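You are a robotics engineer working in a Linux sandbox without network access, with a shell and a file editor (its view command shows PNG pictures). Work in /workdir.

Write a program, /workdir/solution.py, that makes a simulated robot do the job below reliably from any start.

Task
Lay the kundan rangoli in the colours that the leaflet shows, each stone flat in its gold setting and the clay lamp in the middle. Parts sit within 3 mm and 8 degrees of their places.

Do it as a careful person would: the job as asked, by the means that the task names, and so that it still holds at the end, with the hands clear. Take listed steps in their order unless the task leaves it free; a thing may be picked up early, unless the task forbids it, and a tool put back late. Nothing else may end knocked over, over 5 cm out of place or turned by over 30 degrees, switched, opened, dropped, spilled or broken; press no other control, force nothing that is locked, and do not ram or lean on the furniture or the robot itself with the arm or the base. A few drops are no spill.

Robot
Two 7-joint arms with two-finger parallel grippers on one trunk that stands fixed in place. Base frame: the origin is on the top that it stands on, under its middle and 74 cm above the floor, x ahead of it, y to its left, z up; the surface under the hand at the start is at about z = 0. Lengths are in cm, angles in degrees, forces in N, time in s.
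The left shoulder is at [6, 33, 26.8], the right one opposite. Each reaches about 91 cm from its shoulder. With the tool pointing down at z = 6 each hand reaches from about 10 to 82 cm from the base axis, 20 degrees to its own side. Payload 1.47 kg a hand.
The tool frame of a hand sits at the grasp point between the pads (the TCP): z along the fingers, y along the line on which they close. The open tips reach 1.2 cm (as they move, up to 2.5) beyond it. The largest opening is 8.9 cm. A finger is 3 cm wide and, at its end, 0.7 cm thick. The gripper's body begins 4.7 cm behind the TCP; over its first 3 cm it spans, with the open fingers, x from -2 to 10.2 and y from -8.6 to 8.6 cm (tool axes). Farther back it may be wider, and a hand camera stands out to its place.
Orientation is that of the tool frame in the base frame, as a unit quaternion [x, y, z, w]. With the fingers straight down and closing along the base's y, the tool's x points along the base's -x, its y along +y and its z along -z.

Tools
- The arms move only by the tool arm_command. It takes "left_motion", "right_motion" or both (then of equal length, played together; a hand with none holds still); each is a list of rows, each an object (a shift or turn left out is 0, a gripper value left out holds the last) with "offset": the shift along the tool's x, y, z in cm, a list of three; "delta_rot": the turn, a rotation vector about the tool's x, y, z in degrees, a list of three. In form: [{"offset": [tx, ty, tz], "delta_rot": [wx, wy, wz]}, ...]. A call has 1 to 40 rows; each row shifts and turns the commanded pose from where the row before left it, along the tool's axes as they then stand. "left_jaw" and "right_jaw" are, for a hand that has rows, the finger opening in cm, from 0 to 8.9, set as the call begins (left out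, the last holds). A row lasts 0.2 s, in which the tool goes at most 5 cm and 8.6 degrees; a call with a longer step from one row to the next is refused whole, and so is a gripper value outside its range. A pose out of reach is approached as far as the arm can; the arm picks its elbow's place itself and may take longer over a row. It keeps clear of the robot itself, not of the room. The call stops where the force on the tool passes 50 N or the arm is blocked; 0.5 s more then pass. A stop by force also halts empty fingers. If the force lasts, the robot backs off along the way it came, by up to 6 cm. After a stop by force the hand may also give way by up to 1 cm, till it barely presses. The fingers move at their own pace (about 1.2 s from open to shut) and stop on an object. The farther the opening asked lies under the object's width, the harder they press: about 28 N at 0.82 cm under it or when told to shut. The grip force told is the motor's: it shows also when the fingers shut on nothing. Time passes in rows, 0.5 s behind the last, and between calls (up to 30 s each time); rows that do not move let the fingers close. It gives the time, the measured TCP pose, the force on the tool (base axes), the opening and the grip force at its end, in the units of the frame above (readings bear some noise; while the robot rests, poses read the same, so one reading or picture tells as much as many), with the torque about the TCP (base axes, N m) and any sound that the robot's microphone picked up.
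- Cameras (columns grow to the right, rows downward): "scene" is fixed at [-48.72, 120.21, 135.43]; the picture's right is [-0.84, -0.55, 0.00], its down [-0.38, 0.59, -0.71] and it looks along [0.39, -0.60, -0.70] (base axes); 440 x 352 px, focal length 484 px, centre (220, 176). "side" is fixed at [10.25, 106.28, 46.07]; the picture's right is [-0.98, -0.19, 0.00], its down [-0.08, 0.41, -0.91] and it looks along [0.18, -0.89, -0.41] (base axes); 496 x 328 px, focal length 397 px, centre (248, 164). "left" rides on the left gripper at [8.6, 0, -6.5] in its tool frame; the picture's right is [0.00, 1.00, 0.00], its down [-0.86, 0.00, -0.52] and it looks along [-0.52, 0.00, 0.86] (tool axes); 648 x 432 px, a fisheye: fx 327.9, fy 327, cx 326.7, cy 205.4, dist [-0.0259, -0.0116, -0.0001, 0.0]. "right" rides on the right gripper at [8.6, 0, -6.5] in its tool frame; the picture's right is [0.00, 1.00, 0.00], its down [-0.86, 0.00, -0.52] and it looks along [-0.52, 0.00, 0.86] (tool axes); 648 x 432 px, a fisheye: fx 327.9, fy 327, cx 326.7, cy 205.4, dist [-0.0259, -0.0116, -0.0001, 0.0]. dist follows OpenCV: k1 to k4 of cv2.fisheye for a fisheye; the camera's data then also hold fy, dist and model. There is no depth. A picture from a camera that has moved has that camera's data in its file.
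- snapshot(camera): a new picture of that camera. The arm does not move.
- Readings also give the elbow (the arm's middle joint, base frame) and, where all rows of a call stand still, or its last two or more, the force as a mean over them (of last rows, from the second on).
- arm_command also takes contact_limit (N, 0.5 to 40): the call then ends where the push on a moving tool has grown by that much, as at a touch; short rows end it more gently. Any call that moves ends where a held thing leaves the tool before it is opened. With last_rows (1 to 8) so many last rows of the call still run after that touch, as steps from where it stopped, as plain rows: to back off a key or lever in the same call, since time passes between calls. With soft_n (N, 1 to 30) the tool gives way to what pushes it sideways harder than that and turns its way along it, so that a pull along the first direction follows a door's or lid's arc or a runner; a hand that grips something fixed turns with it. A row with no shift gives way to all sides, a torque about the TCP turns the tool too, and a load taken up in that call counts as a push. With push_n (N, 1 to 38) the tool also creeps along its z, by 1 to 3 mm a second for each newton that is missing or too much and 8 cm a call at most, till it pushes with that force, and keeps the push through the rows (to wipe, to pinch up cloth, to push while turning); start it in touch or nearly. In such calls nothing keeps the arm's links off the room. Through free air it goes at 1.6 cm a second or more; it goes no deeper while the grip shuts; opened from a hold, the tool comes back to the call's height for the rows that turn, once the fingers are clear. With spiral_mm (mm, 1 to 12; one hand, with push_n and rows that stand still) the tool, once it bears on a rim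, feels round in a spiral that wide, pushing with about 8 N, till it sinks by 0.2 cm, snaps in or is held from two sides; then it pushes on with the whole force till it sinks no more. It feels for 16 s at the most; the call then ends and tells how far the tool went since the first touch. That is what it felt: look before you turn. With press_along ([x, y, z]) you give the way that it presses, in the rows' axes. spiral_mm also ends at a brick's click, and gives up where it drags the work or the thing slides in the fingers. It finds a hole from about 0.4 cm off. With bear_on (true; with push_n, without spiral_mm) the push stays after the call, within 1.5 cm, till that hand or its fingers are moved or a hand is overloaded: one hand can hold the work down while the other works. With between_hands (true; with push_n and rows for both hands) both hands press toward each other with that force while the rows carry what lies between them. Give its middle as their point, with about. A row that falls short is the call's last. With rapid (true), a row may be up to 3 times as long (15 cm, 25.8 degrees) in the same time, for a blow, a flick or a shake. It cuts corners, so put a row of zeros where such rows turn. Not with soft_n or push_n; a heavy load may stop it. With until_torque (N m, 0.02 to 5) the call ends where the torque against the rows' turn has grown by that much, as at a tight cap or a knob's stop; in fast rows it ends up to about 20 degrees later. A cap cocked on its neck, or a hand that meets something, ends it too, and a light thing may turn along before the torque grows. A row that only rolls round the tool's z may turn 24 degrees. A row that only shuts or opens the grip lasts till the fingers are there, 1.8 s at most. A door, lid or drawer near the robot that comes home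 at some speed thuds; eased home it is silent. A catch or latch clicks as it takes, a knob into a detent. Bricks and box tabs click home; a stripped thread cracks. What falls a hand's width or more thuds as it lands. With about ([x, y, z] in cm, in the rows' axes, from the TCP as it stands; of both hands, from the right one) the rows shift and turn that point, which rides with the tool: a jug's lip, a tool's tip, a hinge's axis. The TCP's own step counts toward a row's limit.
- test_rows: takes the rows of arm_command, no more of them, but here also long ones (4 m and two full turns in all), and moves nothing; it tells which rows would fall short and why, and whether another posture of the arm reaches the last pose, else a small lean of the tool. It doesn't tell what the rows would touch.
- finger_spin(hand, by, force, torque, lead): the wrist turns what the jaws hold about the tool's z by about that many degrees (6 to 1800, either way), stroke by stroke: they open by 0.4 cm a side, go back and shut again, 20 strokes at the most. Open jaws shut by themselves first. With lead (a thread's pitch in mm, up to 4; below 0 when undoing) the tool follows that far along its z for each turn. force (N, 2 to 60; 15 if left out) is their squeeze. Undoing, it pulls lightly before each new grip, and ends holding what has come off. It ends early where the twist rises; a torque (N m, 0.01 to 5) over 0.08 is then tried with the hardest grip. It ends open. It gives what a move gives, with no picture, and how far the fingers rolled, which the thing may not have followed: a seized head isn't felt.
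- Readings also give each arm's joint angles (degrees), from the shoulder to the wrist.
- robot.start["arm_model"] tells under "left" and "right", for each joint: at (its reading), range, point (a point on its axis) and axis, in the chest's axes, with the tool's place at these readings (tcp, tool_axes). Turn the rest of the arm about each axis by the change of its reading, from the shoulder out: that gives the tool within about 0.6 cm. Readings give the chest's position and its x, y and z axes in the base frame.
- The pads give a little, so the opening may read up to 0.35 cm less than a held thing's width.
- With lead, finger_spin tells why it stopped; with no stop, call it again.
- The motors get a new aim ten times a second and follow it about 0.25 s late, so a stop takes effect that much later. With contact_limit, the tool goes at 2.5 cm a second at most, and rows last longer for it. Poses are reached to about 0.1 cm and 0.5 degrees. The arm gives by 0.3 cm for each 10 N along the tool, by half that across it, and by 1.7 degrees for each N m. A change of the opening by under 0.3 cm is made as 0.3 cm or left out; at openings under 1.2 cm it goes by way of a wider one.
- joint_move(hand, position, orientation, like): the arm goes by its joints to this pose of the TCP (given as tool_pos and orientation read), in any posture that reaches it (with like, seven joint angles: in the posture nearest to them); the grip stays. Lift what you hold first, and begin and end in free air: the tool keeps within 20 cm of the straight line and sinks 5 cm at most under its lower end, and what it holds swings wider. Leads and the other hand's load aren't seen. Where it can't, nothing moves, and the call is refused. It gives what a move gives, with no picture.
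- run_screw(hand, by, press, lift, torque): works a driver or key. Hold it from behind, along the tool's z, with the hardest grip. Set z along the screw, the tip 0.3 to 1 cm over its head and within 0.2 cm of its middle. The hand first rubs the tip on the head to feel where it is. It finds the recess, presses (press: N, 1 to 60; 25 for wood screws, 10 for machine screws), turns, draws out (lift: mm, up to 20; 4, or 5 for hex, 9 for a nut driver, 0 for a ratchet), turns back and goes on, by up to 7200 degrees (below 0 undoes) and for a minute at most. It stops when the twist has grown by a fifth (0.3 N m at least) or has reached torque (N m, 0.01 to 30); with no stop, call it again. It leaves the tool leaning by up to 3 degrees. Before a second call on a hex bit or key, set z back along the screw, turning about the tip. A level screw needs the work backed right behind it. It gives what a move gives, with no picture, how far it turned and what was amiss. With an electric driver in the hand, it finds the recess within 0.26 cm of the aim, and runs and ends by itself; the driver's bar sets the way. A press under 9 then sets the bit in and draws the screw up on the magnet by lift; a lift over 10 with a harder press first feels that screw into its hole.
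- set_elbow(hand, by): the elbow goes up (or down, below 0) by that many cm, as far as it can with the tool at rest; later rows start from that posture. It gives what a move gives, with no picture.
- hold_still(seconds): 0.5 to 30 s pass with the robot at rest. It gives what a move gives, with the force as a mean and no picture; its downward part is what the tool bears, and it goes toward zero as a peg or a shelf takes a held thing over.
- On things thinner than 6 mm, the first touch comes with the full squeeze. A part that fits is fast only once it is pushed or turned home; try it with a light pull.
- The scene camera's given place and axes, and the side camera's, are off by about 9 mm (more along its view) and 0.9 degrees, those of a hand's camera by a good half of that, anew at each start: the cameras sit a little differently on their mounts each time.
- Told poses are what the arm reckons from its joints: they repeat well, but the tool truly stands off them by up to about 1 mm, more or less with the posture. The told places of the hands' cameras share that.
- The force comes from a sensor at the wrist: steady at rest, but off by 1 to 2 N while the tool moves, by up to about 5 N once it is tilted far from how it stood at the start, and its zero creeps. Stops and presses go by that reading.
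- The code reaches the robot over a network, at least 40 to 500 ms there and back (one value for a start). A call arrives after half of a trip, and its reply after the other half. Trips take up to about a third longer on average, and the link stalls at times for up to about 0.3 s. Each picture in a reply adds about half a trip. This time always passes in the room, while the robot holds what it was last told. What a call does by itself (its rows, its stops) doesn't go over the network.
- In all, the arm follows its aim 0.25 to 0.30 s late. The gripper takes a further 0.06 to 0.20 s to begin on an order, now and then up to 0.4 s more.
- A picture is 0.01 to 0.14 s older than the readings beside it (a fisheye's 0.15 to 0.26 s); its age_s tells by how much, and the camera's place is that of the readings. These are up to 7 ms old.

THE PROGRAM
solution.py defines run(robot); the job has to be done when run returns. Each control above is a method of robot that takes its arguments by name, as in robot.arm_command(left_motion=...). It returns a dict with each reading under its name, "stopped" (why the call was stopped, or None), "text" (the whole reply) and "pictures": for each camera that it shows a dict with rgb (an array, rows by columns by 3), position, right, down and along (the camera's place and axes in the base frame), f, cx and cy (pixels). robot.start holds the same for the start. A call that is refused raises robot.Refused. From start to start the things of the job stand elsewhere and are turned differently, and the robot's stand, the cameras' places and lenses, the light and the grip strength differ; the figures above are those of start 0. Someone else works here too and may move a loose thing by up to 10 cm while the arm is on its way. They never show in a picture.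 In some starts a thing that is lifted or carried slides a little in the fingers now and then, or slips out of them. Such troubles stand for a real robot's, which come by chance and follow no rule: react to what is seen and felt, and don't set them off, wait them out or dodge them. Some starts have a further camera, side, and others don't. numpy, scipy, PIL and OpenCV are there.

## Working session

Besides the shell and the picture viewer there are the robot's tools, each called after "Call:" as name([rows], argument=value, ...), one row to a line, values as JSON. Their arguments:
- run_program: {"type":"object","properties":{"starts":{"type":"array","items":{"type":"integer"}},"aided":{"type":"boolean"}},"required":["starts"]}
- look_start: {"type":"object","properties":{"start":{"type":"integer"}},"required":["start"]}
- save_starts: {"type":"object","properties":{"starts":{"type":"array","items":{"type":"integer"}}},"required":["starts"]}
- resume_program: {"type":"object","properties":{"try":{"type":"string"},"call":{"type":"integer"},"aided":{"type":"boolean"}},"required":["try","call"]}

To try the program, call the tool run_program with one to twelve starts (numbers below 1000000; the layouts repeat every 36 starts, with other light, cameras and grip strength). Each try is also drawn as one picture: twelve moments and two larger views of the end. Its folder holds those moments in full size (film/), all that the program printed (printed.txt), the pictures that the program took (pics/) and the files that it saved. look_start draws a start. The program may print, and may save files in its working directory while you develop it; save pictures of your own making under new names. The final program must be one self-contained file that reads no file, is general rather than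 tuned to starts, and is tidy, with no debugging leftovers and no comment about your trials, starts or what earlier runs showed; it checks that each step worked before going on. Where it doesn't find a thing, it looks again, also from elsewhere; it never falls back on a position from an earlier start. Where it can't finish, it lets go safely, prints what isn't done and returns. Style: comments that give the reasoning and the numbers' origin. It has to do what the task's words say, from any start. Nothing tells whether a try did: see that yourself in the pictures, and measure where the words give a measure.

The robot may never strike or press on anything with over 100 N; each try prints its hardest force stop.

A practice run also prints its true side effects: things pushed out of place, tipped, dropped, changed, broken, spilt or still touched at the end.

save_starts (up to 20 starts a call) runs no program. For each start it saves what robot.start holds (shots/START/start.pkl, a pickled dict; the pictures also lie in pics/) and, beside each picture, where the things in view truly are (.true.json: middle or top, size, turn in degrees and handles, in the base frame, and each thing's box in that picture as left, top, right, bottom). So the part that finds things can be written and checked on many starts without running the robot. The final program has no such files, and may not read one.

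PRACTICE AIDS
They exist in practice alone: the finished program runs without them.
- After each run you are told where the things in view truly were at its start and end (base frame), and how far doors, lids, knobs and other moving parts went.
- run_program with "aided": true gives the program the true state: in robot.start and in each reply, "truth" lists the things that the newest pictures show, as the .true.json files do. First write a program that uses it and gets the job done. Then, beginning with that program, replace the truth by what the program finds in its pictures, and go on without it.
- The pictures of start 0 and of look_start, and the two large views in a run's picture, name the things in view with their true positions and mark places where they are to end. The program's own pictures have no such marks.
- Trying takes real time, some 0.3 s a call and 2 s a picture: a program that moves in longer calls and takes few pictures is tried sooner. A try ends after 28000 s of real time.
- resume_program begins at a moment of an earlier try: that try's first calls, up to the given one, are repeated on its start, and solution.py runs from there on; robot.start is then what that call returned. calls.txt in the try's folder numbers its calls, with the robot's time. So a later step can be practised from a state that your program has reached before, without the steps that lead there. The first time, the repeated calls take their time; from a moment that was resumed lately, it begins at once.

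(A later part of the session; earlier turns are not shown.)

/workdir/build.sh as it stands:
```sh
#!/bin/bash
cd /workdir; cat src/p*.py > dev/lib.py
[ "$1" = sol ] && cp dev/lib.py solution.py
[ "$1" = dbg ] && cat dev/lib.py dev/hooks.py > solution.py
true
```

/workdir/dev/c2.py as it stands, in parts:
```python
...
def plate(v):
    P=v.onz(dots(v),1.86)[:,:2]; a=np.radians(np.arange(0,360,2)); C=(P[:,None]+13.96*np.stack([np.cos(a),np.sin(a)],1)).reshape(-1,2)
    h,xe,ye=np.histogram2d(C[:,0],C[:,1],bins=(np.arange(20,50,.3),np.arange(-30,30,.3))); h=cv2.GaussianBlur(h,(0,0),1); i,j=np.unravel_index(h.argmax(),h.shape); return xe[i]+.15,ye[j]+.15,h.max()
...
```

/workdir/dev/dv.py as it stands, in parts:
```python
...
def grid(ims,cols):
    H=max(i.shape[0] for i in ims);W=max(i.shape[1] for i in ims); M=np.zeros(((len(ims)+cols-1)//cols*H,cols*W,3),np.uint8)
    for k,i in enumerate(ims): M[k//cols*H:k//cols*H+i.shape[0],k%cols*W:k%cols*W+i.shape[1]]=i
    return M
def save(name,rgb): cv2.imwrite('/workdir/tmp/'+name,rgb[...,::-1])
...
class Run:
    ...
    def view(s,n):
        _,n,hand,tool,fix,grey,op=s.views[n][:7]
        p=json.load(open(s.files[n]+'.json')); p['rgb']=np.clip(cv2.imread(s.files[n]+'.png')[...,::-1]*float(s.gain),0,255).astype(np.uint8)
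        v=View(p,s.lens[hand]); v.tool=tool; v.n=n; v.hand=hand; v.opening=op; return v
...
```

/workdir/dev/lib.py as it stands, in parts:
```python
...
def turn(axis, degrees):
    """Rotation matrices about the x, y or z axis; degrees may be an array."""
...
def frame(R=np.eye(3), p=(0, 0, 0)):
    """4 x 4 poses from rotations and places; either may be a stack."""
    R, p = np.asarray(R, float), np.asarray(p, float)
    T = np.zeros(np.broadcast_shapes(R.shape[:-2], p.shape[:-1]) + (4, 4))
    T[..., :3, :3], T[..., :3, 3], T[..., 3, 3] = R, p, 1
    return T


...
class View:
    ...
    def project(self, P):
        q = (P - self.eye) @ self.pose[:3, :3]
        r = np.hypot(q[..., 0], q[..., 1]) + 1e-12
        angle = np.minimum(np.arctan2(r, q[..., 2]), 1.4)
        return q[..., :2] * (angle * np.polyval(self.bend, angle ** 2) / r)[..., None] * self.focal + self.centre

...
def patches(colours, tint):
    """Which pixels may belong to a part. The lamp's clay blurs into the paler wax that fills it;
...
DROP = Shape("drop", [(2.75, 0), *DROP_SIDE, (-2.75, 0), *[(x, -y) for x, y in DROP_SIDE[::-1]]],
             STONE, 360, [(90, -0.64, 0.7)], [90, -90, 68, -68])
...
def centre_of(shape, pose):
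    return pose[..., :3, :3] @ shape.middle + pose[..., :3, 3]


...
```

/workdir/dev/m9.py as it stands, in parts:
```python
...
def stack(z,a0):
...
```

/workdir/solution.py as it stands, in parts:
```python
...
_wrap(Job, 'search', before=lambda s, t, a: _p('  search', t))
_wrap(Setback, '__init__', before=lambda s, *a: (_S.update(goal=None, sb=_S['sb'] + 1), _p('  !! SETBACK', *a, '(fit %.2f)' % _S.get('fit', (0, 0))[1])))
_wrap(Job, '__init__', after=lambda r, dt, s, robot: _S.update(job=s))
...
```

Call:
run_program(starts=[234,1073,1000,1001,1003,1004,1006,1007,1009,1010], aided=true)

```text
start 234: the program ran to its end; ended at 1108 s after 479 calls; force stops 0; side effects: none; picture: runs/035_start234/film.png
truly, at the start (base frame, cm): drop stone middle [43.9, -22.3, 1.9], turned 110.0 degrees; drop stone middle [45.5, 49.2, 1.6], turned 97.0 degrees; drop stone middle [33.5, -20.3, 1.9], turned 4.0 degrees; drop stone middle [20.6, 55.1, 1.0], turned -74.0 degrees; drop stone middle [21.0, 38.3, 1.9], turned -1.0 degrees; drop stone middle [14.2, 18.2, 1.0], turned -175.0 degrees; diamond stone middle [34.5, -33.9, 1.9], turned 154.0 degrees; diamond stone middle [37.5, -42.7, 1.0], turned -100.0 degrees; diamond stone middle [47.5, -31.1, 1.9], turned -37.0 degrees; diamond stone middle [28.7, 51.6, 1.0], turned 153.0 degrees; diamond stone middle [47.2, 25.7, 1.9], turned -116.0 degrees; diamond stone middle [17.7, -17.5, 1.4], turned -60.0 degrees; octagon stone middle [9.2, -1.7, 1.0], turned -45.0 degrees; octagon stone middle [24.6, -31.4, 1.9], turned 3.0 degrees; octagon stone middle [46.6, 40.5, 1.9], turned 94.0 degrees; octagon stone middle [6.3, 19.6, 1.0], turned 131.0 degrees
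truly, at the end (base frame, cm): drop stone middle [40.5, 10.5, 2.8], turned 30.0 degrees; drop stone middle [34.5, 14.0, 2.8], turned 89.0 degrees; drop stone middle [34.5, 0.1, 2.8], turned -90.0 degrees; drop stone middle [40.5, 3.6, 2.8], turned -30.0 degrees; drop stone middle [28.4, 10.5, 2.8], turned 150.0 degrees; drop stone middle [28.4, 3.5, 2.8], turned -150.0 degrees; diamond stone middle [39.8, -2.2, 2.8], turned 120.0 degrees; diamond stone middle [29.2, 16.2, 2.8], turned 119.0 degrees; diamond stone middle [23.8, 7.0, 2.8], turned 180.0 degrees; diamond stone middle [45.2, 7.0, 2.8], turned 0.0 degrees; diamond stone middle [39.8, 16.3, 2.8], turned -120.0 degrees; diamond stone middle [29.1, -2.3, 2.8], turned 60.0 degrees; octagon stone middle [23.8, 13.2, 2.8], turned 15.0 degrees; octagon stone middle [23.8, 0.8, 2.8], turned 30.0 degrees; octagon stone middle [45.1, 13.1, 2.8], turned -151.0 degrees; octagon stone middle [34.5, 19.3, 2.8], turned 179.0 degrees
gain 1 laid 19 setbacks 3 calls 479 real 1152

start 1073: the program ran to its end; ended at 1188 s after 480 calls; force stops 0; side effects: none; picture: runs/035_start1073/film.png
truly, at the start (base frame, cm): drop stone middle [26.9, -26.5, 1.9], turned -142.0 degrees; drop stone middle [15.0, 38.6, 1.0], turned 3.0 degrees; drop stone middle [40.6, -49.9, 1.0], turned 92.0 degrees; drop stone middle [42.4, 46.4, 1.0], turned 89.0 degrees; drop stone middle [39.7, 34.2, 1.9], turned 91.0 degrees; drop stone middle [14.6, 9.7, 1.0], turned 155.0 degrees; diamond stone middle [25.2, -38.6, 1.9], turned -178.0 degrees; diamond stone middle [42.4, -38.3, 1.9], turned -62.0 degrees; diamond stone middle [49.4, -36.3, 1.9], turned 6.0 degrees; diamond stone middle [49.9, 36.1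, 1.9], turned 95.0 degrees; diamond stone middle [47.3, 21.6, 1.9], turned -24.0 degrees; diamond stone middle [31.7, -33.5, 1.9], turned -55.0 degrees; octagon stone middle [45.1, -30.3, 1.9], turned 81.0 degrees; octagon stone middle [15.2, -44.3, 1.0], turned -148.0 degrees; octagon stone middle [25.1, 24.6, 1.9], turned 5.0 degrees; octagon stone middle [10.6, 21.6, 1.0], turned -92.0 degrees
truly, at the end (base frame, cm): drop stone middle [34.5, -9.9, 2.8], turned -90.0 degrees; drop stone middle [34.5, 3.9, 2.8], turned 90.0 degrees; drop stone middle [28.5, 0.5, 2.8], turned 150.0 degrees; drop stone middle [40.6, -6.5, 2.8], turned -30.0 degrees; drop stone middle [40.5, 0.5, 2.8], turned 30.0 degrees; drop stone middle [28.5, -6.4, 2.8], turned -150.0 degrees; diamond stone middle [39.9, -12.3, 2.8], turned 120.0 degrees; diamond stone middle [45.2, -3.0, 2.8], turned 0.0 degrees; diamond stone middle [23.8, -3.0, 2.8], turned 180.0 degrees; diamond stone middle [29.2, 6.3, 2.8], turned 120.0 degrees; diamond stone middle [39.8, 6.3, 2.8], turned -120.0 degrees; diamond stone middle [29.2, -12.3, 2.8], turned -120.0 degrees; octagon stone middle [34.5, -15.3, 2.8], turned 180.0 degrees; octagon stone middle [23.8, -9.1, 2.8], turned -60.0 degrees; octagon stone middle [45.1, 3.2, 2.8], turned 75.0 degrees; octagon stone middle [45.2, -9.1, 2.8], turned 150.0 degrees
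gain 1 laid 19 setbacks 0 calls 480 real 1192

start 1000: the program ran to its end; ended at 1228 s after 533 calls; force stops 0; side effects: none; picture: runs/035_start1000/film.png
truly, at the start (base frame, cm): drop stone middle [33.1, -19.1, 1.9], turned -31.0 degrees; drop stone middle [28.0, 42.0, 1.9], turned 73.0 degrees; drop stone middle [26.1, -31.5, 1.9], turned 151.0 degrees; drop stone middle [30.2, 31.0, 1.9], turned 87.0 degrees; drop stone middle [30.7, 20.6, 1.9], turned -12.0 degrees; drop stone middle [44.6, 30.4, 1.9], turned -45.0 degrees; diamond stone middle [6.6, -7.7, 1.0], turned 52.0 degrees; diamond stone middle [-1.3, -10.2, 1.0], turned -22.0 degrees; diamond stone middle [39.2, -28.0, 1.9], turned -40.0 degrees; diamond stone middle [21.3, 52.1, 1.0], turned 77.0 degrees; diamond stone middle [9.2, 43.7, 1.0], turned -96.0 degrees; diamond stone middle [15.8, -31.9, 1.9], turned -169.0 degrees; octagon stone middle [8.5, -22.7, 1.0], turned 149.0 degrees; octagon stone middle [25.8, -37.2, 1.9], turned -98.0 degrees; octagon stone middle [37.0, 20.5, 1.9], turned 42.0 degrees; octagon stone middle [21.6, 41.5, 1.9], turned 36.0 degrees
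truly, at the end (base frame, cm): drop stone middle [29.5, -4.9, 2.8], turned -90.0 degrees; drop stone middle [23.5, -1.4, 2.8], turned -150.0 degrees; drop stone middle [29.5, 9.0, 2.8], turned 90.0 degrees; drop stone middle [23.5, 5.5, 2.8], turned 150.0 degrees; drop stone middle [35.5, -1.4, 2.8], turned -30.0 degrees; diamond stone middle [34.8, -7.3, 2.8], turned 120.0 degrees; diamond stone middle [40.2, 2.0, 2.8], turned 0.0 degrees; diamond stone middle [34.8, 11.2, 2.8], turned -120.0 degrees; octagon stone middle [29.5, -10.3, 2.8], turned -45.0 degrees; octagon stone middle [40.2, -4.1, 2.8], turned 149.0 degrees; octagon stone middle [29.5, 14.3, 2.8], turned 0.0 degrees; clay lamp middle [29.4, 2.0, 3.0], turned 161.0 degrees
gain 1.45 laid 19 setbacks 4 calls 533 real 1260

start 1001: the program ran to its end; ended at 1075 s after 488 calls; force stops 0; side effects: none; picture: runs/035_start1001/film.png
truly, at the start (base frame, cm): drop stone middle [26.9, -26.5, 1.9], turned -142.0 degrees; drop stone middle [15.0, 38.6, 1.0], turned 3.0 degrees; drop stone middle [40.6, -49.9, 1.0], turned 92.0 degrees; drop stone middle [42.4, 46.4, 1.0], turned 89.0 degrees; drop stone middle [39.7, 34.2, 1.9], turned 91.0 degrees; drop stone middle [14.6, 9.7, 1.0], turned 155.0 degrees; diamond stone middle [25.2, -38.6, 1.9], turned -178.0 degrees; diamond stone middle [42.4, -38.3, 1.9], turned -62.0 degrees; diamond stone middle [49.4, -36.3, 1.9], turned 6.0 degrees; diamond stone middle [49.9, 36.1, 1.9], turned 95.0 degrees; diamond stone middle [47.3, 21.6, 1.9], turned -24.0 degrees; diamond stone middle [31.7, -33.5, 1.9], turned -55.0 degrees; octagon stone middle [45.1, -30.3, 1.9], turned 81.0 degrees; octagon stone middle [15.2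, -44.3, 1.0], turned -148.0 degrees; octagon stone middle [25.1, 24.6, 1.9], turned 5.0 degrees; octagon stone middle [10.6, 21.6, 1.0], turned -92.0 degrees
truly, at the end (base frame, cm): drop stone middle [34.6, -9.9, 2.8], turned -89.0 degrees; drop stone middle [40.6, -6.5, 2.8], turned -30.0 degrees; drop stone middle [28.5, 0.5, 2.8], turned 150.0 degrees; drop stone middle [34.5, 4.0, 2.8], turned 90.0 degrees; drop stone middle [40.5, 0.4, 2.8], turned 30.0 degrees; drop stone middle [28.5, -6.5, 2.8], turned -150.0 degrees; diamond stone middle [23.8, -3.0, 2.8], turned 0.0 degrees; diamond stone middle [29.1, 6.2, 2.8], turned -59.0 degrees; diamond stone middle [39.9, -12.2, 2.8], turned 120.0 degrees; diamond stone middle [29.2, -12.3, 2.8], turned 60.0 degrees; diamond stone middle [39.9, 6.2, 2.8], turned -120.0 degrees; diamond stone middle [45.2, -3.0, 2.8], turned 0.0 degrees; octagon stone middle [34.5, -15.3, 2.8], turned -135.0 degrees; octagon stone middle [23.8, -9.1, 2.8], turned -60.0 degrees; octagon stone middle [23.8, 3.2, 2.8], turned -165.0 degrees; octagon stone middle [34.5, 9.3, 2.8], turned 45.0 degrees
gain 1.45 laid 19 setbacks 1 calls 488 real 1116

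start 1003: the program ran to its end; ended at 1047 s after 515 calls; force stops 0; side effects: none; picture: runs/035_start1003/film.png
truly, at the start (base frame, cm): drop stone middle [47.4, -31.7, 1.9], turned -63.0 degrees; drop stone middle [39.7, 45.3, 1.0], turned -174.0 degrees; drop stone middle [46.5, -39.3, 1.9], turned 47.0 degrees; drop stone middle [28.6, 17.8, 1.9], turned -115.0 degrees; drop stone middle [17.0, 21.6, 1.4], turned 124.0 degrees; drop stone middle [49.2, 27.1, 1.9], turned -157.0 degrees; diamond stone middle [26.1, -32.4, 1.9], turned -104.0 degrees; diamond stone middle [17.9, -23.4, 1.4], turned 60.0 degrees; diamond stone middle [21.7, -42.6, 1.9], turned 114.0 degrees; diamond stone middle [45.0, 17.9, 1.9], turned -104.0 degrees; diamond stone middle [9.2, 12.4, 1.0], turned -139.0 degrees; diamond stone middle [25.1, -23.3, 1.9], turned -125.0 degrees; octagon stone middle [19.3, -36.4, 1.9], turned -176.0 degrees; octagon stone middle [2.5, -17.9, 1.0], turned -55.0 degrees; octagon stone middle [24.9, 46.0, 1.0], turned 134.0 degrees; octagon stone middle [41.7, 34.1, 1.9], turned 2.0 degrees
truly, at the end (base frame, cm): drop stone middle [34.6, -9.9, 2.8], turned -90.0 degrees; drop stone middle [34.5, 4.0, 2.8], turned 90.0 degrees; drop stone middle [40.5, 0.5, 2.8], turned 29.0 degrees; drop stone middle [28.5, -6.5, 2.8], turned -150.0 degrees; drop stone middle [28.5, 0.5, 2.8], turned 150.0 degrees; drop stone middle [40.6, -6.4, 2.8], turned -31.0 degrees; diamond stone middle [23.9, -3.0, 2.8], turned 0.0 degrees; diamond stone middle [29.2, -12.2, 2.8], turned 60.0 degrees; diamond stone middle [39.9, 6.3, 2.8], turned 60.0 degrees; diamond stone middle [29.2, 6.3, 2.8], turned -60.0 degrees; diamond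 stone middle [39.9, -12.3, 2.8], turned 120.0 degrees; diamond stone middle [45.2, -2.9, 2.8], turned 180.0 degrees; octagon stone middle [45.2, 3.2, 2.8], turned -150.0 degrees; octagon stone middle [45.2, -9.1, 2.8], turned -30.0 degrees; octagon stone middle [23.9, 3.1, 2.8], turned -119.0 degrees; octagon stone middle [23.9, -9.1, 2.8], turned -149.0 degrees
gain 0.5 laid 19 setbacks 2 calls 515 real 1148

start 1004: the program ran to its end; ended at 1323 s after 634 calls; force stops 0; side effects: none; picture: runs/035_start1004/film.png
truly, at the start (base frame, cm): drop stone middle [24.4, -8.1, 1.9], turned 10.0 degrees; drop stone middle [41.0, 42.6, 1.9], turned 97.0 degrees; drop stone middle [21.9, -18.8, 1.9], turned -120.0 degrees; drop stone middle [48.6, 47.2, 1.9], turned 74.0 degrees; drop stone middle [18.2, 42.9, 1.6], turned 121.0 degrees; drop stone middle [48.1, 37.0, 1.9], turned 178.0 degrees; diamond stone middle [49.5, -20.0, 1.9], turned -173.0 degrees; diamond stone middle [33.1, -18.4, 1.9], turned 117.0 degrees; diamond stone middle [44.0, -3.5, 1.9], turned -59.0 degrees; diamond stone middle [29.6, 65.5, 1.0], turned 17.0 degrees; diamond stone middle [30.9, 47.2, 1.9], turned -85.0 degrees; diamond stone middle [40.8, -11.6, 1.9], turned -50.0 degrees; octagon stone middle [49.7, -11.8, 1.9], turned -145.0 degrees; octagon stone middle [17.9, -6.1, 1.4], turned 53.0 degrees; octagon stone middle [47.2, 64.4, 1.0], turned -146.0 degrees; octagon stone middle [35.8, 48.8, 1.9], turned -54.0 degrees
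truly, at the end (base frame, cm): drop stone middle [34.4, 10.0, 2.8], turned -90.0 degrees; drop stone middle [34.5, 23.9, 2.8], turned 90.0 degrees; drop stone middle [28.4, 20.5, 2.8], turned 150.0 degrees; drop stone middle [28.4, 13.5, 2.8], turned -151.0 degrees; drop stone middle [40.4, 20.4, 2.8], turned 29.0 degrees; drop stone middle [40.4, 13.5, 2.8], turned -30.0 degrees; diamond stone middle [39.8, 7.7, 2.8], turned 120.0 degrees; diamond stone middle [45.1, 16.9, 2.8], turned 180.0 degrees; diamond stone middle [23.7, 17.0, 2.8], turned 0.0 degrees; diamond stone middle [29.1, 26.3, 2.8], turned -60.0 degrees; diamond stone middle [39.8, 26.2, 2.8], turned -121.0 degrees; diamond stone middle [29.1, 7.8, 2.8], turned 60.0 degrees; octagon stone middle [34.4, 4.6, 2.8], turned 180.0 degrees; octagon stone middle [23.7, 10.8, 2.8], turned 75.0 degrees; octagon stone middle [45.1, 23.0, 2.8], turned 74.0 degrees; octagon stone middle [45.0, 10.8, 2.8], turned 60.0 degrees
gain 1.7 laid 19 setbacks 12 calls 634 real 1455

start 1006: the program ran to its end; ended at 1331 s after 645 calls; force stops 0; side effects: none; picture: runs/035_start1006/film.png
truly, at the start (base frame, cm): drop stone middle [47.6, -12.5, 1.9], turned -15.0 degrees; drop stone middle [17.7, 38.2, 1.5], turned -94.0 degrees; drop stone middle [7.3, 8.7, 1.0], turned 7.0 degrees; drop stone middle [47.1, 46.5, 1.9], turned 81.0 degrees; drop stone middle [30.1, 39.1, 1.9], turned 157.0 degrees; drop stone middle [38.5, 56.8, 1.9], turned -160.0 degrees; diamond stone middle [36.6, -27.1, 1.0], turned -37.0 degrees; diamond stone middle [17.7, -11.4, 1.5], turned -15.0 degrees; diamond stone middle [5.6, -12.2, 1.0], turned 30.0 degrees; diamond stone middle [48.0, 39.3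, 1.9], turned -168.0 degrees; diamond stone middle [37.6, 44.3, 1.9], turned 116.0 degrees; diamond stone middle [26.4, -20.9, 1.9], turned 74.0 degrees; octagon stone middle [46.6, -19.6, 1.9], turned -120.0 degrees; octagon stone middle [14.7, 9.8, 1.0], turned -141.0 degrees; octagon stone middle [24.8, 46.3, 1.9], turned -9.0 degrees; octagon stone middle [29.6, 60.1, 1.3], turned -9.0 degrees
truly, at the end (base frame, cm): drop stone middle [34.5, 10.0, 2.8], turned -90.0 degrees; drop stone middle [28.5, 13.5, 2.8], turned -150.0 degrees; drop stone middle [40.5, 20.6, 2.8], turned 30.0 degrees; drop stone middle [40.5, 13.5, 2.8], turned -30.0 degrees; drop stone middle [28.5, 20.5, 2.8], turned 149.0 degrees; drop stone middle [34.5, 23.9, 2.8], turned 90.0 degrees; diamond stone middle [23.8, 17.0, 2.8], turned 0.0 degrees; diamond stone middle [29.1, 7.7, 2.8], turned 60.0 degrees; diamond stone middle [39.8, 7.7, 2.8], turned -60.0 degrees; diamond stone middle [45.2, 17.0, 2.8], turned 0.0 degrees; diamond stone middle [39.9, 26.3, 2.8], turned 60.0 degrees; diamond stone middle [29.1, 26.2, 2.8], turned -60.0 degrees; octagon stone middle [23.9, 23.1, 2.8], turned 105.0 degrees; octagon stone middle [23.9, 10.8, 2.8], turned -105.0 degrees; octagon stone middle [45.1, 23.1, 2.8], turned 165.0 degrees; octagon stone middle [45.2, 10.9, 2.8], turned -165.0 degrees
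gain 1.45 laid 19 setbacks 15 calls 645 real 1409

start 1007: the program ran to its end; ended at 854 s after 450 calls; force stops 0; side effects: none; picture: runs/035_start1007/film.png
truly, at the start (base frame, cm): drop stone middle [42.4, -28.9, 1.9], turned 112.0 degrees; drop stone middle [26.1, 44.8, 1.9], turned -15.0 degrees; drop stone middle [35.9, -35.4, 1.5], turned -74.0 degrees; drop stone middle [39.5, 44.4, 1.9], turned -88.0 degrees; drop stone middle [46.4, 46.4, 1.9], turned 167.0 degrees; drop stone middle [24.8, 37.6, 1.9], turned 116.0 degrees; diamond stone middle [40.5, -15.8, 1.9], turned 99.0 degrees; diamond stone middle [19.7, -12.5, 1.9], turned 65.0 degrees; diamond stone middle [24.9, -42.4, 1.0], turned -31.0 degrees; diamond stone middle [13.9, 21.9, 1.0], turned -49.0 degrees; diamond stone middle [48.0, 26.0, 1.9], turned -104.0 degrees; diamond stone middle [58.9, -19.8, 1.0], turned 114.0 degrees; octagon stone middle [12.2, -1.6, 1.0], turned -108.0 degrees; octagon stone middle [33.9, -27.0, 1.9], turned -142.0 degrees; octagon stone middle [48.9, 33.5, 1.9], turned 132.0 degrees; octagon stone middle [48.2, 40.6, 1.9], turned 93.0 degrees
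truly, at the end (base frame, cm): drop stone middle [34.5, 0.0, 2.8], turned -90.0 degrees; drop stone middle [40.5, 3.5, 2.8], turned -30.0 degrees; drop stone middle [40.5, 10.5, 2.8], turned 30.0 degrees; drop stone middle [28.5, 3.5, 2.8], turned -150.0 degrees; drop stone middle [28.4, 10.5, 2.8], turned 150.0 degrees; drop stone middle [34.5, 14.0, 2.8], turned 90.0 degrees; diamond stone middle [39.8, -2.3, 2.8], turned -60.0 degrees; diamond stone middle [29.2, -2.2, 2.8], turned 60.0 degrees; diamond stone middle [23.7, 7.0, 2.8], turned 0.0 degrees; diamond stone middle [29.2, 16.2, 2.8], turned -60.0 degrees; diamond stone middle [39.9, 16.3, 2.8], turned -120.0 degrees; diamond stone middle [45.2, 7.0, 2.8], turned 0.0 degrees; octagon stone middle [34.5, -5.3, 2.8], turned -45.0 degrees; octagon stone middle [23.9, 0.9, 2.8], turned -150.0 degrees; octagon stone middle [45.1, 13.2, 2.8], turned 121.0 degrees; octagon stone middle [34.5, 19.3, 2.8], turned 0.0 degrees
gain 1.8 laid 19 setbacks 7 calls 450 real 914

start 1009: the program ran to its end; ended at 1239 s after 537 calls; force stops 0; side effects: none; picture: runs/035_start1009/film.png
truly, at the start (base frame, cm): drop stone middle [36.4, -38.9, 1.0], turned -153.0 degrees; drop stone middle [29.8, 57.2, 1.0], turned -156.0 degrees; drop stone middle [20.9, -35.8, 1.5], turned -80.0 degrees; drop stone middle [15.6, 22.5, 1.0], turned -57.0 degrees; drop stone middle [26.7, 26.4, 1.9], turned 121.0 degrees; drop stone middle [19.2, 50.1, 1.4], turned 117.0 degrees; diamond stone middle [48.5, -30.7, 1.9], turned -103.0 degrees; diamond stone middle [27.1, -21.2, 1.9], turned -57.0 degrees; diamond stone middle [13.4, -17.5, 1.0], turned -145.0 degrees; diamond stone middle [49.2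, 43.0, 1.9], turned -15.0 degrees; diamond stone middle [50.3, 37.2, 1.9], turned 158.0 degrees; diamond stone middle [33.5, -21.8, 1.9], turned -125.0 degrees; octagon stone middle [14.2, -1.1, 1.0], turned -73.0 degrees; octagon stone middle [36.6, -30.6, 1.9], turned 132.0 degrees; octagon stone middle [32.9, 26.0, 1.9], turned 159.0 degrees; octagon stone middle [46.3, 25.5, 1.9], turned -134.0 degrees
truly, at the end (base frame, cm): drop stone middle [34.5, 0.1, 2.8], turned -91.0 degrees; drop stone middle [28.5, 3.5, 2.8], turned -150.0 degrees; drop stone middle [28.5, 10.4, 2.8], turned 150.0 degrees; drop stone middle [40.5, 3.5, 2.8], turned -30.0 degrees; drop stone middle [40.5, 10.5, 2.8], turned 30.0 degrees; drop stone middle [34.5, 14.0, 2.8], turned 90.0 degrees; diamond stone middle [39.8, -2.3, 2.8], turned 120.0 degrees; diamond stone middle [29.2, -2.3, 2.8], turned -120.0 degrees; diamond stone middle [23.8, 7.0, 2.8], turned -180.0 degrees; diamond stone middle [45.2, 7.0, 2.8], turned 180.0 degrees; diamond stone middle [39.8, 16.3, 2.8], turned -120.0 degrees; diamond stone middle [29.1, 16.2, 2.8], turned 120.0 degrees; octagon stone middle [34.5, -5.3, 2.8], turned -133.0 degrees; octagon stone middle [23.8, 0.9, 2.8], turned 165.0 degrees; octagon stone middle [45.1, 13.2, 2.8], turned -15.0 degrees; octagon stone middle [34.5, 19.3, 2.8], turned -45.0 degrees
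gain 1.8 laid 19 setbacks 9 calls 537 real 1249

start 1010: the program ran to its end; ended at 1178 s after 483 calls; force stops 0; side effects: none; picture: runs/035_start1010/film.png
truly, at the start (base frame, cm): drop stone middle [21.4, -49.4, 1.0], turned 28.0 degrees; drop stone middle [41.2, 24.1, 1.9], turned -166.0 degrees; drop stone middle [33.0, -39.0, 1.9], turned -150.0 degrees; drop stone middle [20.1, 45.7, 1.0], turned 38.0 degrees; drop stone middle [39.7, 43.1, 1.0], turned -31.0 degrees; drop stone middle [28.7, 39.3, 1.6], turned -82.0 degrees; diamond stone middle [28.1, -31.8, 1.9], turned -138.0 degrees; diamond stone middle [32.2, -47.3, 1.0], turned 161.0 degrees; diamond stone middle [41.4, -41.6, 1.9], turned -177.0 degrees; diamond stone middle [29.9, 18.7, 1.9], turned 3.0 degrees; diamond stone middle [21.8, 29.2, 1.9], turned -82.0 degrees; diamond stone middle [7.8, -21.7, 1.0], turned -44.0 degrees; octagon stone middle [38.2, -27.1, 1.9], turned -67.0 degrees; octagon stone middle [10.6, -15.5, 1.0], turned -62.0 degrees; octagon stone middle [38.3, 33.1, 1.9], turned 174.0 degrees; octagon stone middle [13.0, 10.0, 1.0], turned 22.0 degrees
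truly, at the end (base frame, cm): drop stone middle [28.5, 0.4, 2.8], turned 150.0 degrees; drop stone middle [28.5, -6.5, 2.8], turned -150.0 degrees; drop stone middle [34.5, -10.0, 2.8], turned -90.0 degrees; drop stone middle [34.5, 4.0, 2.8], turned 90.0 degrees; drop stone middle [40.6, 0.5, 2.8], turned 30.0 degrees; drop stone middle [40.5, -6.5, 2.8], turned -30.0 degrees; diamond stone middle [23.8, -3.0, 2.8], turned -180.0 degrees; diamond stone middle [45.2, -3.0, 2.8], turned 0.0 degrees; diamond stone middle [39.9, -12.3, 2.8], turned -60.0 degrees; diamond stone middle [29.1, 6.3, 2.8], turned 120.0 degrees; diamond stone middle [39.8, 6.2, 2.8], turned -120.0 degrees; diamond stone middle [29.1, -12.2, 2.8], turned -120.0 degrees; octagon stone middle [34.5, -15.3, 2.8], turned 90.0 degrees; octagon stone middle [45.2, -9.1, 2.8], turned 14.0 degrees; octagon stone middle [23.8, 3.1, 2.8], turned 60.0 degrees; octagon stone middle [34.5, 9.3, 2.8], turned 0.0 degrees
gain 1.7 laid 19 setbacks 2 calls 483 real 1222
```

```bash
cd /workdir; for s in 234 1000 1004 1006 1007 1009; do d=runs/035_start$s; echo "--- $s $(tail -1 $d/printed.txt)"; grep -h "SETBACK\|REFUSED\|check seat\|search\|NONE\|thud\|Error" $d/log.txt | sed 's/!! SETBACK//; s/  */ /g' | cut -c1-105; done
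```

```text
--- 234 gain 1 laid 19 setbacks 3 calls 479 real 1152
[ 89 184] the red drop is not where it was measured (fit 0.05)
[ 92 190] the red drop is no longer where it was (fit 0.05)
[ 153 328] what was taken for a blue diamond does not fit one (fit 0.86)
--- 1000 gain 1.45 laid 19 setbacks 4 calls 533 real 1260
[ 109 250] the red drop has moved in the fingers (fit 0.69)
[ 280 645] REFUSED joint_move it found no way there; nothing moved [173. -49.8 4.6 134.5 147.4 -52.2 23.2
[ 281 645] REFUSED joint_move it found no way there; nothing moved [173. -49.8 4.6 134.5 147.4 -52.2 23.2
[ 283 648] REFUSED joint_move it found no way there; nothing moved [148.3 -49.7 7.7 125.2 116.4 -28.9 53.
[ 285 649] REFUSED joint_move it found no way there; nothing moved [136.2 -49.8 9.4 121.2 99.2 -17.4 70.3
[ 286 649] REFUSED joint_move it found no way there; nothing moved [136.2 -49.8 9.4 121.2 99.2 -17.4 70.3
[ 286 649] a move was refused: it found no way there; nothing moved (fit 0.26)
[ 317 721] the fingers did not get down to the orange diamond (fit 0.75)
[ 505 1161] the pink octagon has moved in the fingers (fit 0.24)
--- 1004 gain 1.7 laid 19 setbacks 12 calls 634 real 1455
[ 54 110] what was taken for a yellow octagon does not fit one (fit 0.00)
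[ 62 126] what was taken for a yellow octagon does not fit one (fit 0.37)
[ 70 139] what was taken for a yellow octagon does not fit one (fit 0.32)
[ 78 155] what was taken for a yellow octagon does not fit one (fit 0.25)
[ 84 164] what was taken for a yellow octagon does not fit one (fit 0.25)
[ 260 550] the blue diamond has moved in the fingers (fit 0.33)
[ 286 608] the orange diamond is no longer where it was (fit 0.94)
[ 318 659] the blue diamond stands on the rim (fit 0.71)
[ 393 808] the blue diamond stands on the rim (fit 0.58)
[ 434 896] search orange
[ 493 1019] the pink octagon is not in the fingers (fit 0.75)
[ 508 1044] the arm did not arrive: stopped (left hand): the held thing left the tool; the commanded pose
[ 508 1044] the pink octagon is not in the fingers (fit 0.78)
--- 1006 gain 1.45 laid 19 setbacks 15 calls 645 real 1409
[ 52 98] what was taken for a blue diamond does not fit one (fit 0.00)
[ 58 107] what was taken for a blue diamond does not fit one (fit 0.00)
[ 121 251] the red drop is not in the fingers (fit 0.89)
[ 173 337] the red drop stands on the rim (fit 0.74)
[ 175 343] the arm did not arrive: stopped (left hand): the held thing left the tool; the commanded pose 
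[ 175 343] the red drop is not in the fingers (fit 0.74)
[ 188 367] the green drop is not in the fingers (fit 0.65)
[ 215 417] what was taken for a red drop does not fit one (fit 0.18)
[ 238 474] the fingers did not get down to the green drop (fit 0.71)
[ 270 530] the green drop stands on the rim (fit 0.47)
[ 300 596] the fingers did not get down to the green drop (fit 0.84)
[ 322 637] search red
[ 330 652] what was taken for a red drop does not fit one (fit 0.10)
[ 330 652] search red
[ 449 905] joint_move right at [14.27 1.96 26.17] w 1.6 F [0.1, -0.7, 1.3] STOP:(right hand): the held th
[ 449 905] the arm did not arrive: stopped (right hand): the held thing left the tool; the commanded pose
[ 449 905] the blue diamond is not in the fingers (fit 0.91)
[ 461 928] what was taken for a blue diamond does not fit one (fit 0.91)
[ 560 1145] REFUSED joint_move it found no way there; nothing moved [-58.4 -28.8 -5.9 162.8 7. 68.3 109.6
--- 1007 gain 1.8 laid 19 setbacks 7 calls 450 real 914
[ 53 92] the yellow octagon is no longer where it was (fit 0.00)
[ 61 106] what was taken for a yellow octagon does not fit one (fit 0.24)
[ 70 120] what was taken for a yellow octagon does not fit one (fit 0.26)
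[ 76 129] what was taken for a yellow octagon does not fit one (fit 0.26)
[ 82 136] what was taken for a yellow octagon does not fit one (fit 0.26)
[ 88 146] what was taken for a yellow octagon does not fit one (fit 0.22)
[ 132 236] the red drop is not in the fingers (fit 0.90)
[ 248 462] check seat orange diamond
--- 1009 gain 1.8 laid 19 setbacks 9 calls 537 real 1249
[ 53 108] what was taken for a yellow octagon does not fit one (fit 0.28)
[ 59 120] what was taken for a yellow octagon does not fit one (fit 0.24)
[ 68 139] what was taken for a yellow octagon does not fit one (fit 0.26)
[ 76 154] what was taken for a yellow octagon does not fit one (fit 0.37)
[ 82 165] what was taken for a yellow octagon does not fit one (fit 0.29)
[ 88 179] what was taken for a yellow octagon does not fit one (fit 0.31)
[ 96 197] what was taken for a yellow octagon does not fit one (fit 0.12)
[ 96 197] search clay
[ 303 687] REFUSED joint_move it found no way there; nothing moved [ 33. -44.2 3.8 166.9 -2.7 68.1 156.7]
[ 305 692] REFUSED joint_move it found no way there; nothing moved [ 87.5 -75.7 -27.2 171.7 -31.7 87.8 17
[ 307 695] REFUSED joint_move it found no way there; nothing moved [115.2 -89.5 -43.7 174.1 -46.6 96.2 -5
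[ 309 697] REFUSED joint_move it found no way there; nothing moved [129.5 -95.7 -52.4 175.3 -54.3 99.9 -8
[ 311 699] REFUSED joint_move it found no way there; nothing moved [ 137. -98.4 -57. 175.9 -58.4 101.4 -1
[ 311 699] a move was refused: it found no way there; nothing moved (fit 0.82)
[ 347 785] check seat orange diamond
[ 366 828] check seat orange diamond
[ 476 1081] the yellow octagon stands on the rim (fit 0.63)
```

```bash
cd /workdir && awk '{n=substr($0,2,4)+0} (n>=168 && n<=216) || (n>=320 && n<=352)' runs/035_start1006/log.txt | grep -v "touch\|plate \|arm_command" | sed 's/  */ /g' | cut -c1-150
```

```text
[ 173 337] !! SETBACK the red drop stands on the rim (fit 0.74)
[ 173 337] put aside
[ 175 343] joint_move left at [35.72 -2.54 11.21] w 2.4 F [-0.9, -1.4, -0.3] STOP:(left hand): the held thing left the tool; the commanded pose 
[ 175 343] !! SETBACK the arm did not arrive: stopped (left hand): the held thing left the tool; the commanded pose is now the measured one (fit 0.74)
[ 175 343] put aside
[ 175 343] !! SETBACK the red drop is not in the fingers (fit 0.74)
[ 177 345] new part red drop [36.97 0.11 1.9 ] 27
[ 179 348] == handle green drop [47.05 45.99 1.9 ] setbacks 0 seen 7 True
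[ 183 354] lying green [181, 183] [47.14 46.47 1.97] tilt 0.1 yaw 81.4 face 0 score 0.76 props 0 cpu 0.7 TRUE d=[ 0.04 -0.03 0.07] yaw 81.0 tilt 0
[ 183 354] lying orange [181, 183] [48. 39.34 1.88] tilt 0.1 yaw 11.4 face 0 score 0.86 props 0 cpu 0.3 TRUE d=[ 0. 0.04 -0.02] yaw -168.0 tilt 0
[ 183 354] grasp left straight tool [47.05 45.84 3.98] tilt 0 open 4.4 cost 13 q [ 6. 4. -24. 136. 3. 40. 62.] cpu 0.2
[ 185 358] refit 185 [47.15 46.46 1.96] tilt 0.1 yaw 81.1 score 0.58 TRUE d=[ 0.05 -0.04 0.06] yaw 81.0 tilt 0
[ 187 363] refit 187 [47.16 46.46 1.96] tilt 0.2 yaw 81.1 score 0.65 TRUE d=[ 0.06 -0.04 0.06] yaw 81.0 tilt 0
[ 188 367] !! SETBACK the green drop is not in the fingers (fit 0.65)
[ 190 369] new part green drop [47.03 46.4 1.9 ] 26
[ 192 371] == handle green drop [47.03 46.4 1.9 ] setbacks 0 seen 2 True
[ 196 378] lying green [194, 196] [46.99 46.7 1.93] tilt 0.1 yaw 85.9 face 0 score 0.78 props 0 cpu 0.7 TRUE d=[-0.01 -0. 0.03] yaw 86.0 tilt 0
[ 196 378] grasp left straight tool [46.95 46.06 3.95] tilt 0 open 4.4 cost 13 q [-39. 4. 21. 136. -2. 40. 70.] cpu 0.2
[ 198 381] refit 198 [47.01 46.67 1.91] tilt 0.1 yaw 85.5 score 0.57 TRUE d=[ 0.01 -0.03 0.01] yaw 86.0 tilt 0
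[ 200 386] refit 200 [47.02 46.69 1.92] tilt 0.1 yaw 85.5 score 0.66 TRUE d=[ 0.02 -0.01 0.02] yaw 86.0 tilt 0
[ 203 392] held 203 d [-0. 0.01 -0. ] pitch 0.1 score 0.70 TRUE d=[-0.04 -0.02 0.02] yaw -30.0 tilt 0
[ 205 396] held 205 d [ 0.04 0.02 -0. ] pitch -1.4 score 0.75 TRUE d=[ 0.03 -0.03 0.12] yaw -30.0 tilt 0
[ 209 405] seated 209 green drop 330 off [ 0.01 -0.04 -0. ] turn 0.1 score 0.77 TRUE d=[0.02 0.07 0.06] yaw -30.0 tilt 0
[ 209 405] == handle red drop [36.95 -0.18 1.9 ] setbacks 0 seen 2 True
[ 213 410] lying red [211, 213] [37.57 1.48 3.73] tilt 123.0 yaw -146.0 face None score 0.20 props 0 cpu 0.7 
[ 215 417] lying red [211, 213, 215] [37.52 1.25 3.52] tilt 90.0 yaw -96.2 face 2 score 0.20 props 0 cpu 1.0 TRUE d=[0.42 0.85 1.62] yaw 66.0 tilt 0
[ 215 417] !! SETBACK what was taken for a red drop does not fit one (fit 0.18)
[ 215 417] == handle green drop [17.38 38.61 1. ] setbacks 0 seen 10 True
[ 322 637] seated 322 green drop 210 off [-0. -0.03 -0. ] turn 0.5 score 0.85 TRUE d=[-0.02 0.06 0.06] yaw -150.0 tilt 0
[ 322 637] search red
[ 324 639] new part red drop [37.3 1.08 1.9 ] 35
[ 324 639] == handle red drop [37.3 1.08 1.9 ] setbacks 0 seen 1 True
[ 328 646] lying red [326, 328] [36.36 0.76 3.34] tilt 90.0 yaw -93.4 face 4 score 0.15 props 0 cpu 0.7 TRUE d=[-0.84 0.16 1.44] yaw 62.0 tilt 0
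[ 330 652] lying red [326, 328, 330] [36.86 0.86 3.2 ] tilt 90.0 yaw -75.6 face 5 score 0.22 props 0 cpu 1.0 TRUE d=[-0.34 0.26 1.3 ] yaw 62.0 tilt 0
[ 330 652] !! SETBACK what was taken for a red drop does not fit one (fit 0.10)
[ 330 652] search red
[ 332 656] new part red drop [36.96 0.37 1.9 ] 29
[ 332 656] == handle red drop [36.96 0.37 1.9 ] setbacks 0 seen 1 True
[ 336 661] lying red [334, 336] [37.88 1.54 2.84] tilt 14.3 yaw 35.8 face None score 0.23 props 0 cpu 0.7 TRUE d=[0.68 0.94 0.94] yaw 62.0 tilt 0
[ 337 668] joint_move left at [33.67 0.43 16.35] w 4.53 F [0.0, -0.7, 0.5] OFF 12 [ 44. 2. 2. 136. -0. 42. 126.] [ 55. -3. -5. 132. -0. 51. -130.] [ 4
[ 338 668] lying red [334, 336, 338] [37.25 0.68 1.99] tilt 0.1 yaw 63.5 face 0 score 0.63 props 0 cpu 0.9 TRUE d=[0.05 0.08 0.09] yaw 62.0 tilt 0
[ 338 668] grasp left straight tool [36.56 -0.7 4. ] tilt 0 open 4.4 cost 23 q [ 31. 9. 17. 130. -4. 42. -66.] cpu 0.1
[ 340 672] refit 340 [37.23 0.63 1.98] tilt 0.1 yaw 62.2 score 0.60 TRUE d=[0.03 0.03 0.08] yaw 62.0 tilt 0
[ 342 676] refit 342 [37.22 0.63 1.97] tilt 0.1 yaw 61.9 score 0.72 TRUE d=[0.02 0.03 0.07] yaw 62.0 tilt 0
[ 345 683] held 345 d [-0.08 0. -0. ] pitch -0.1 score 0.62 TRUE d=[-0.04 0.01 -0.05] yaw 149.0 tilt 0
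[ 347 687] held 347 d [-0.04 -0.01 -0. ] pitch -1.0 score 0.49 TRUE d=[ 0.02 -0.06 -0. ] yaw 149.0 tilt 0
[ 351 696] seated 351 red drop 150 off [ 0.02 -0.04 -0. ] turn 0.6 score 0.88 TRUE d=[-0.03 0.01 0.06] yaw 149.0 tilt 0
[ 351 696] == handle blue diamond [37.61 44.3 1.9 ] setbacks 0 seen 21 True
```

```bash
cd /workdir/dev && python3 - <<'E'
from dv import *
R=Run('035_start1006'); ims=[]
T=frame(turn('z',62),[37.2,.6,.9])
for n in (211,213,215,326,328,330,334,336,338):
    v=R.view(n); c=v.project(centre_of(DROP,T)); h=6*328/np.linalg.norm(T[:3,3]-v.eye)
    g=np.linspace(-h,h,260); im=cv2.remap(v.picture['rgb'],(np.stack(np.meshgrid(g,g),-1)+c).astype(np.float32),None,cv2.INTER_CUBIC)
    m=cv2.remap(patches(v.colours,'red').astype(np.uint8),(np.stack(np.meshgrid(g,g),-1)+c).astype(np.float32),None,cv2.INTER_NEAREST)
    cv2.drawContours(im,cv2.findContours(m,cv2.RETR_LIST,cv2.CHAIN_APPROX_NONE)[0],-1,(0,255,255),1)
    cv2.putText(im,str(n),(3,14),0,.5,(255,255,255)); ims.append(im)
save('a.png',grid(ims,5)); print(R.plate[:3,3])
E
```

```text
[34.5  17.04  1.86]
```

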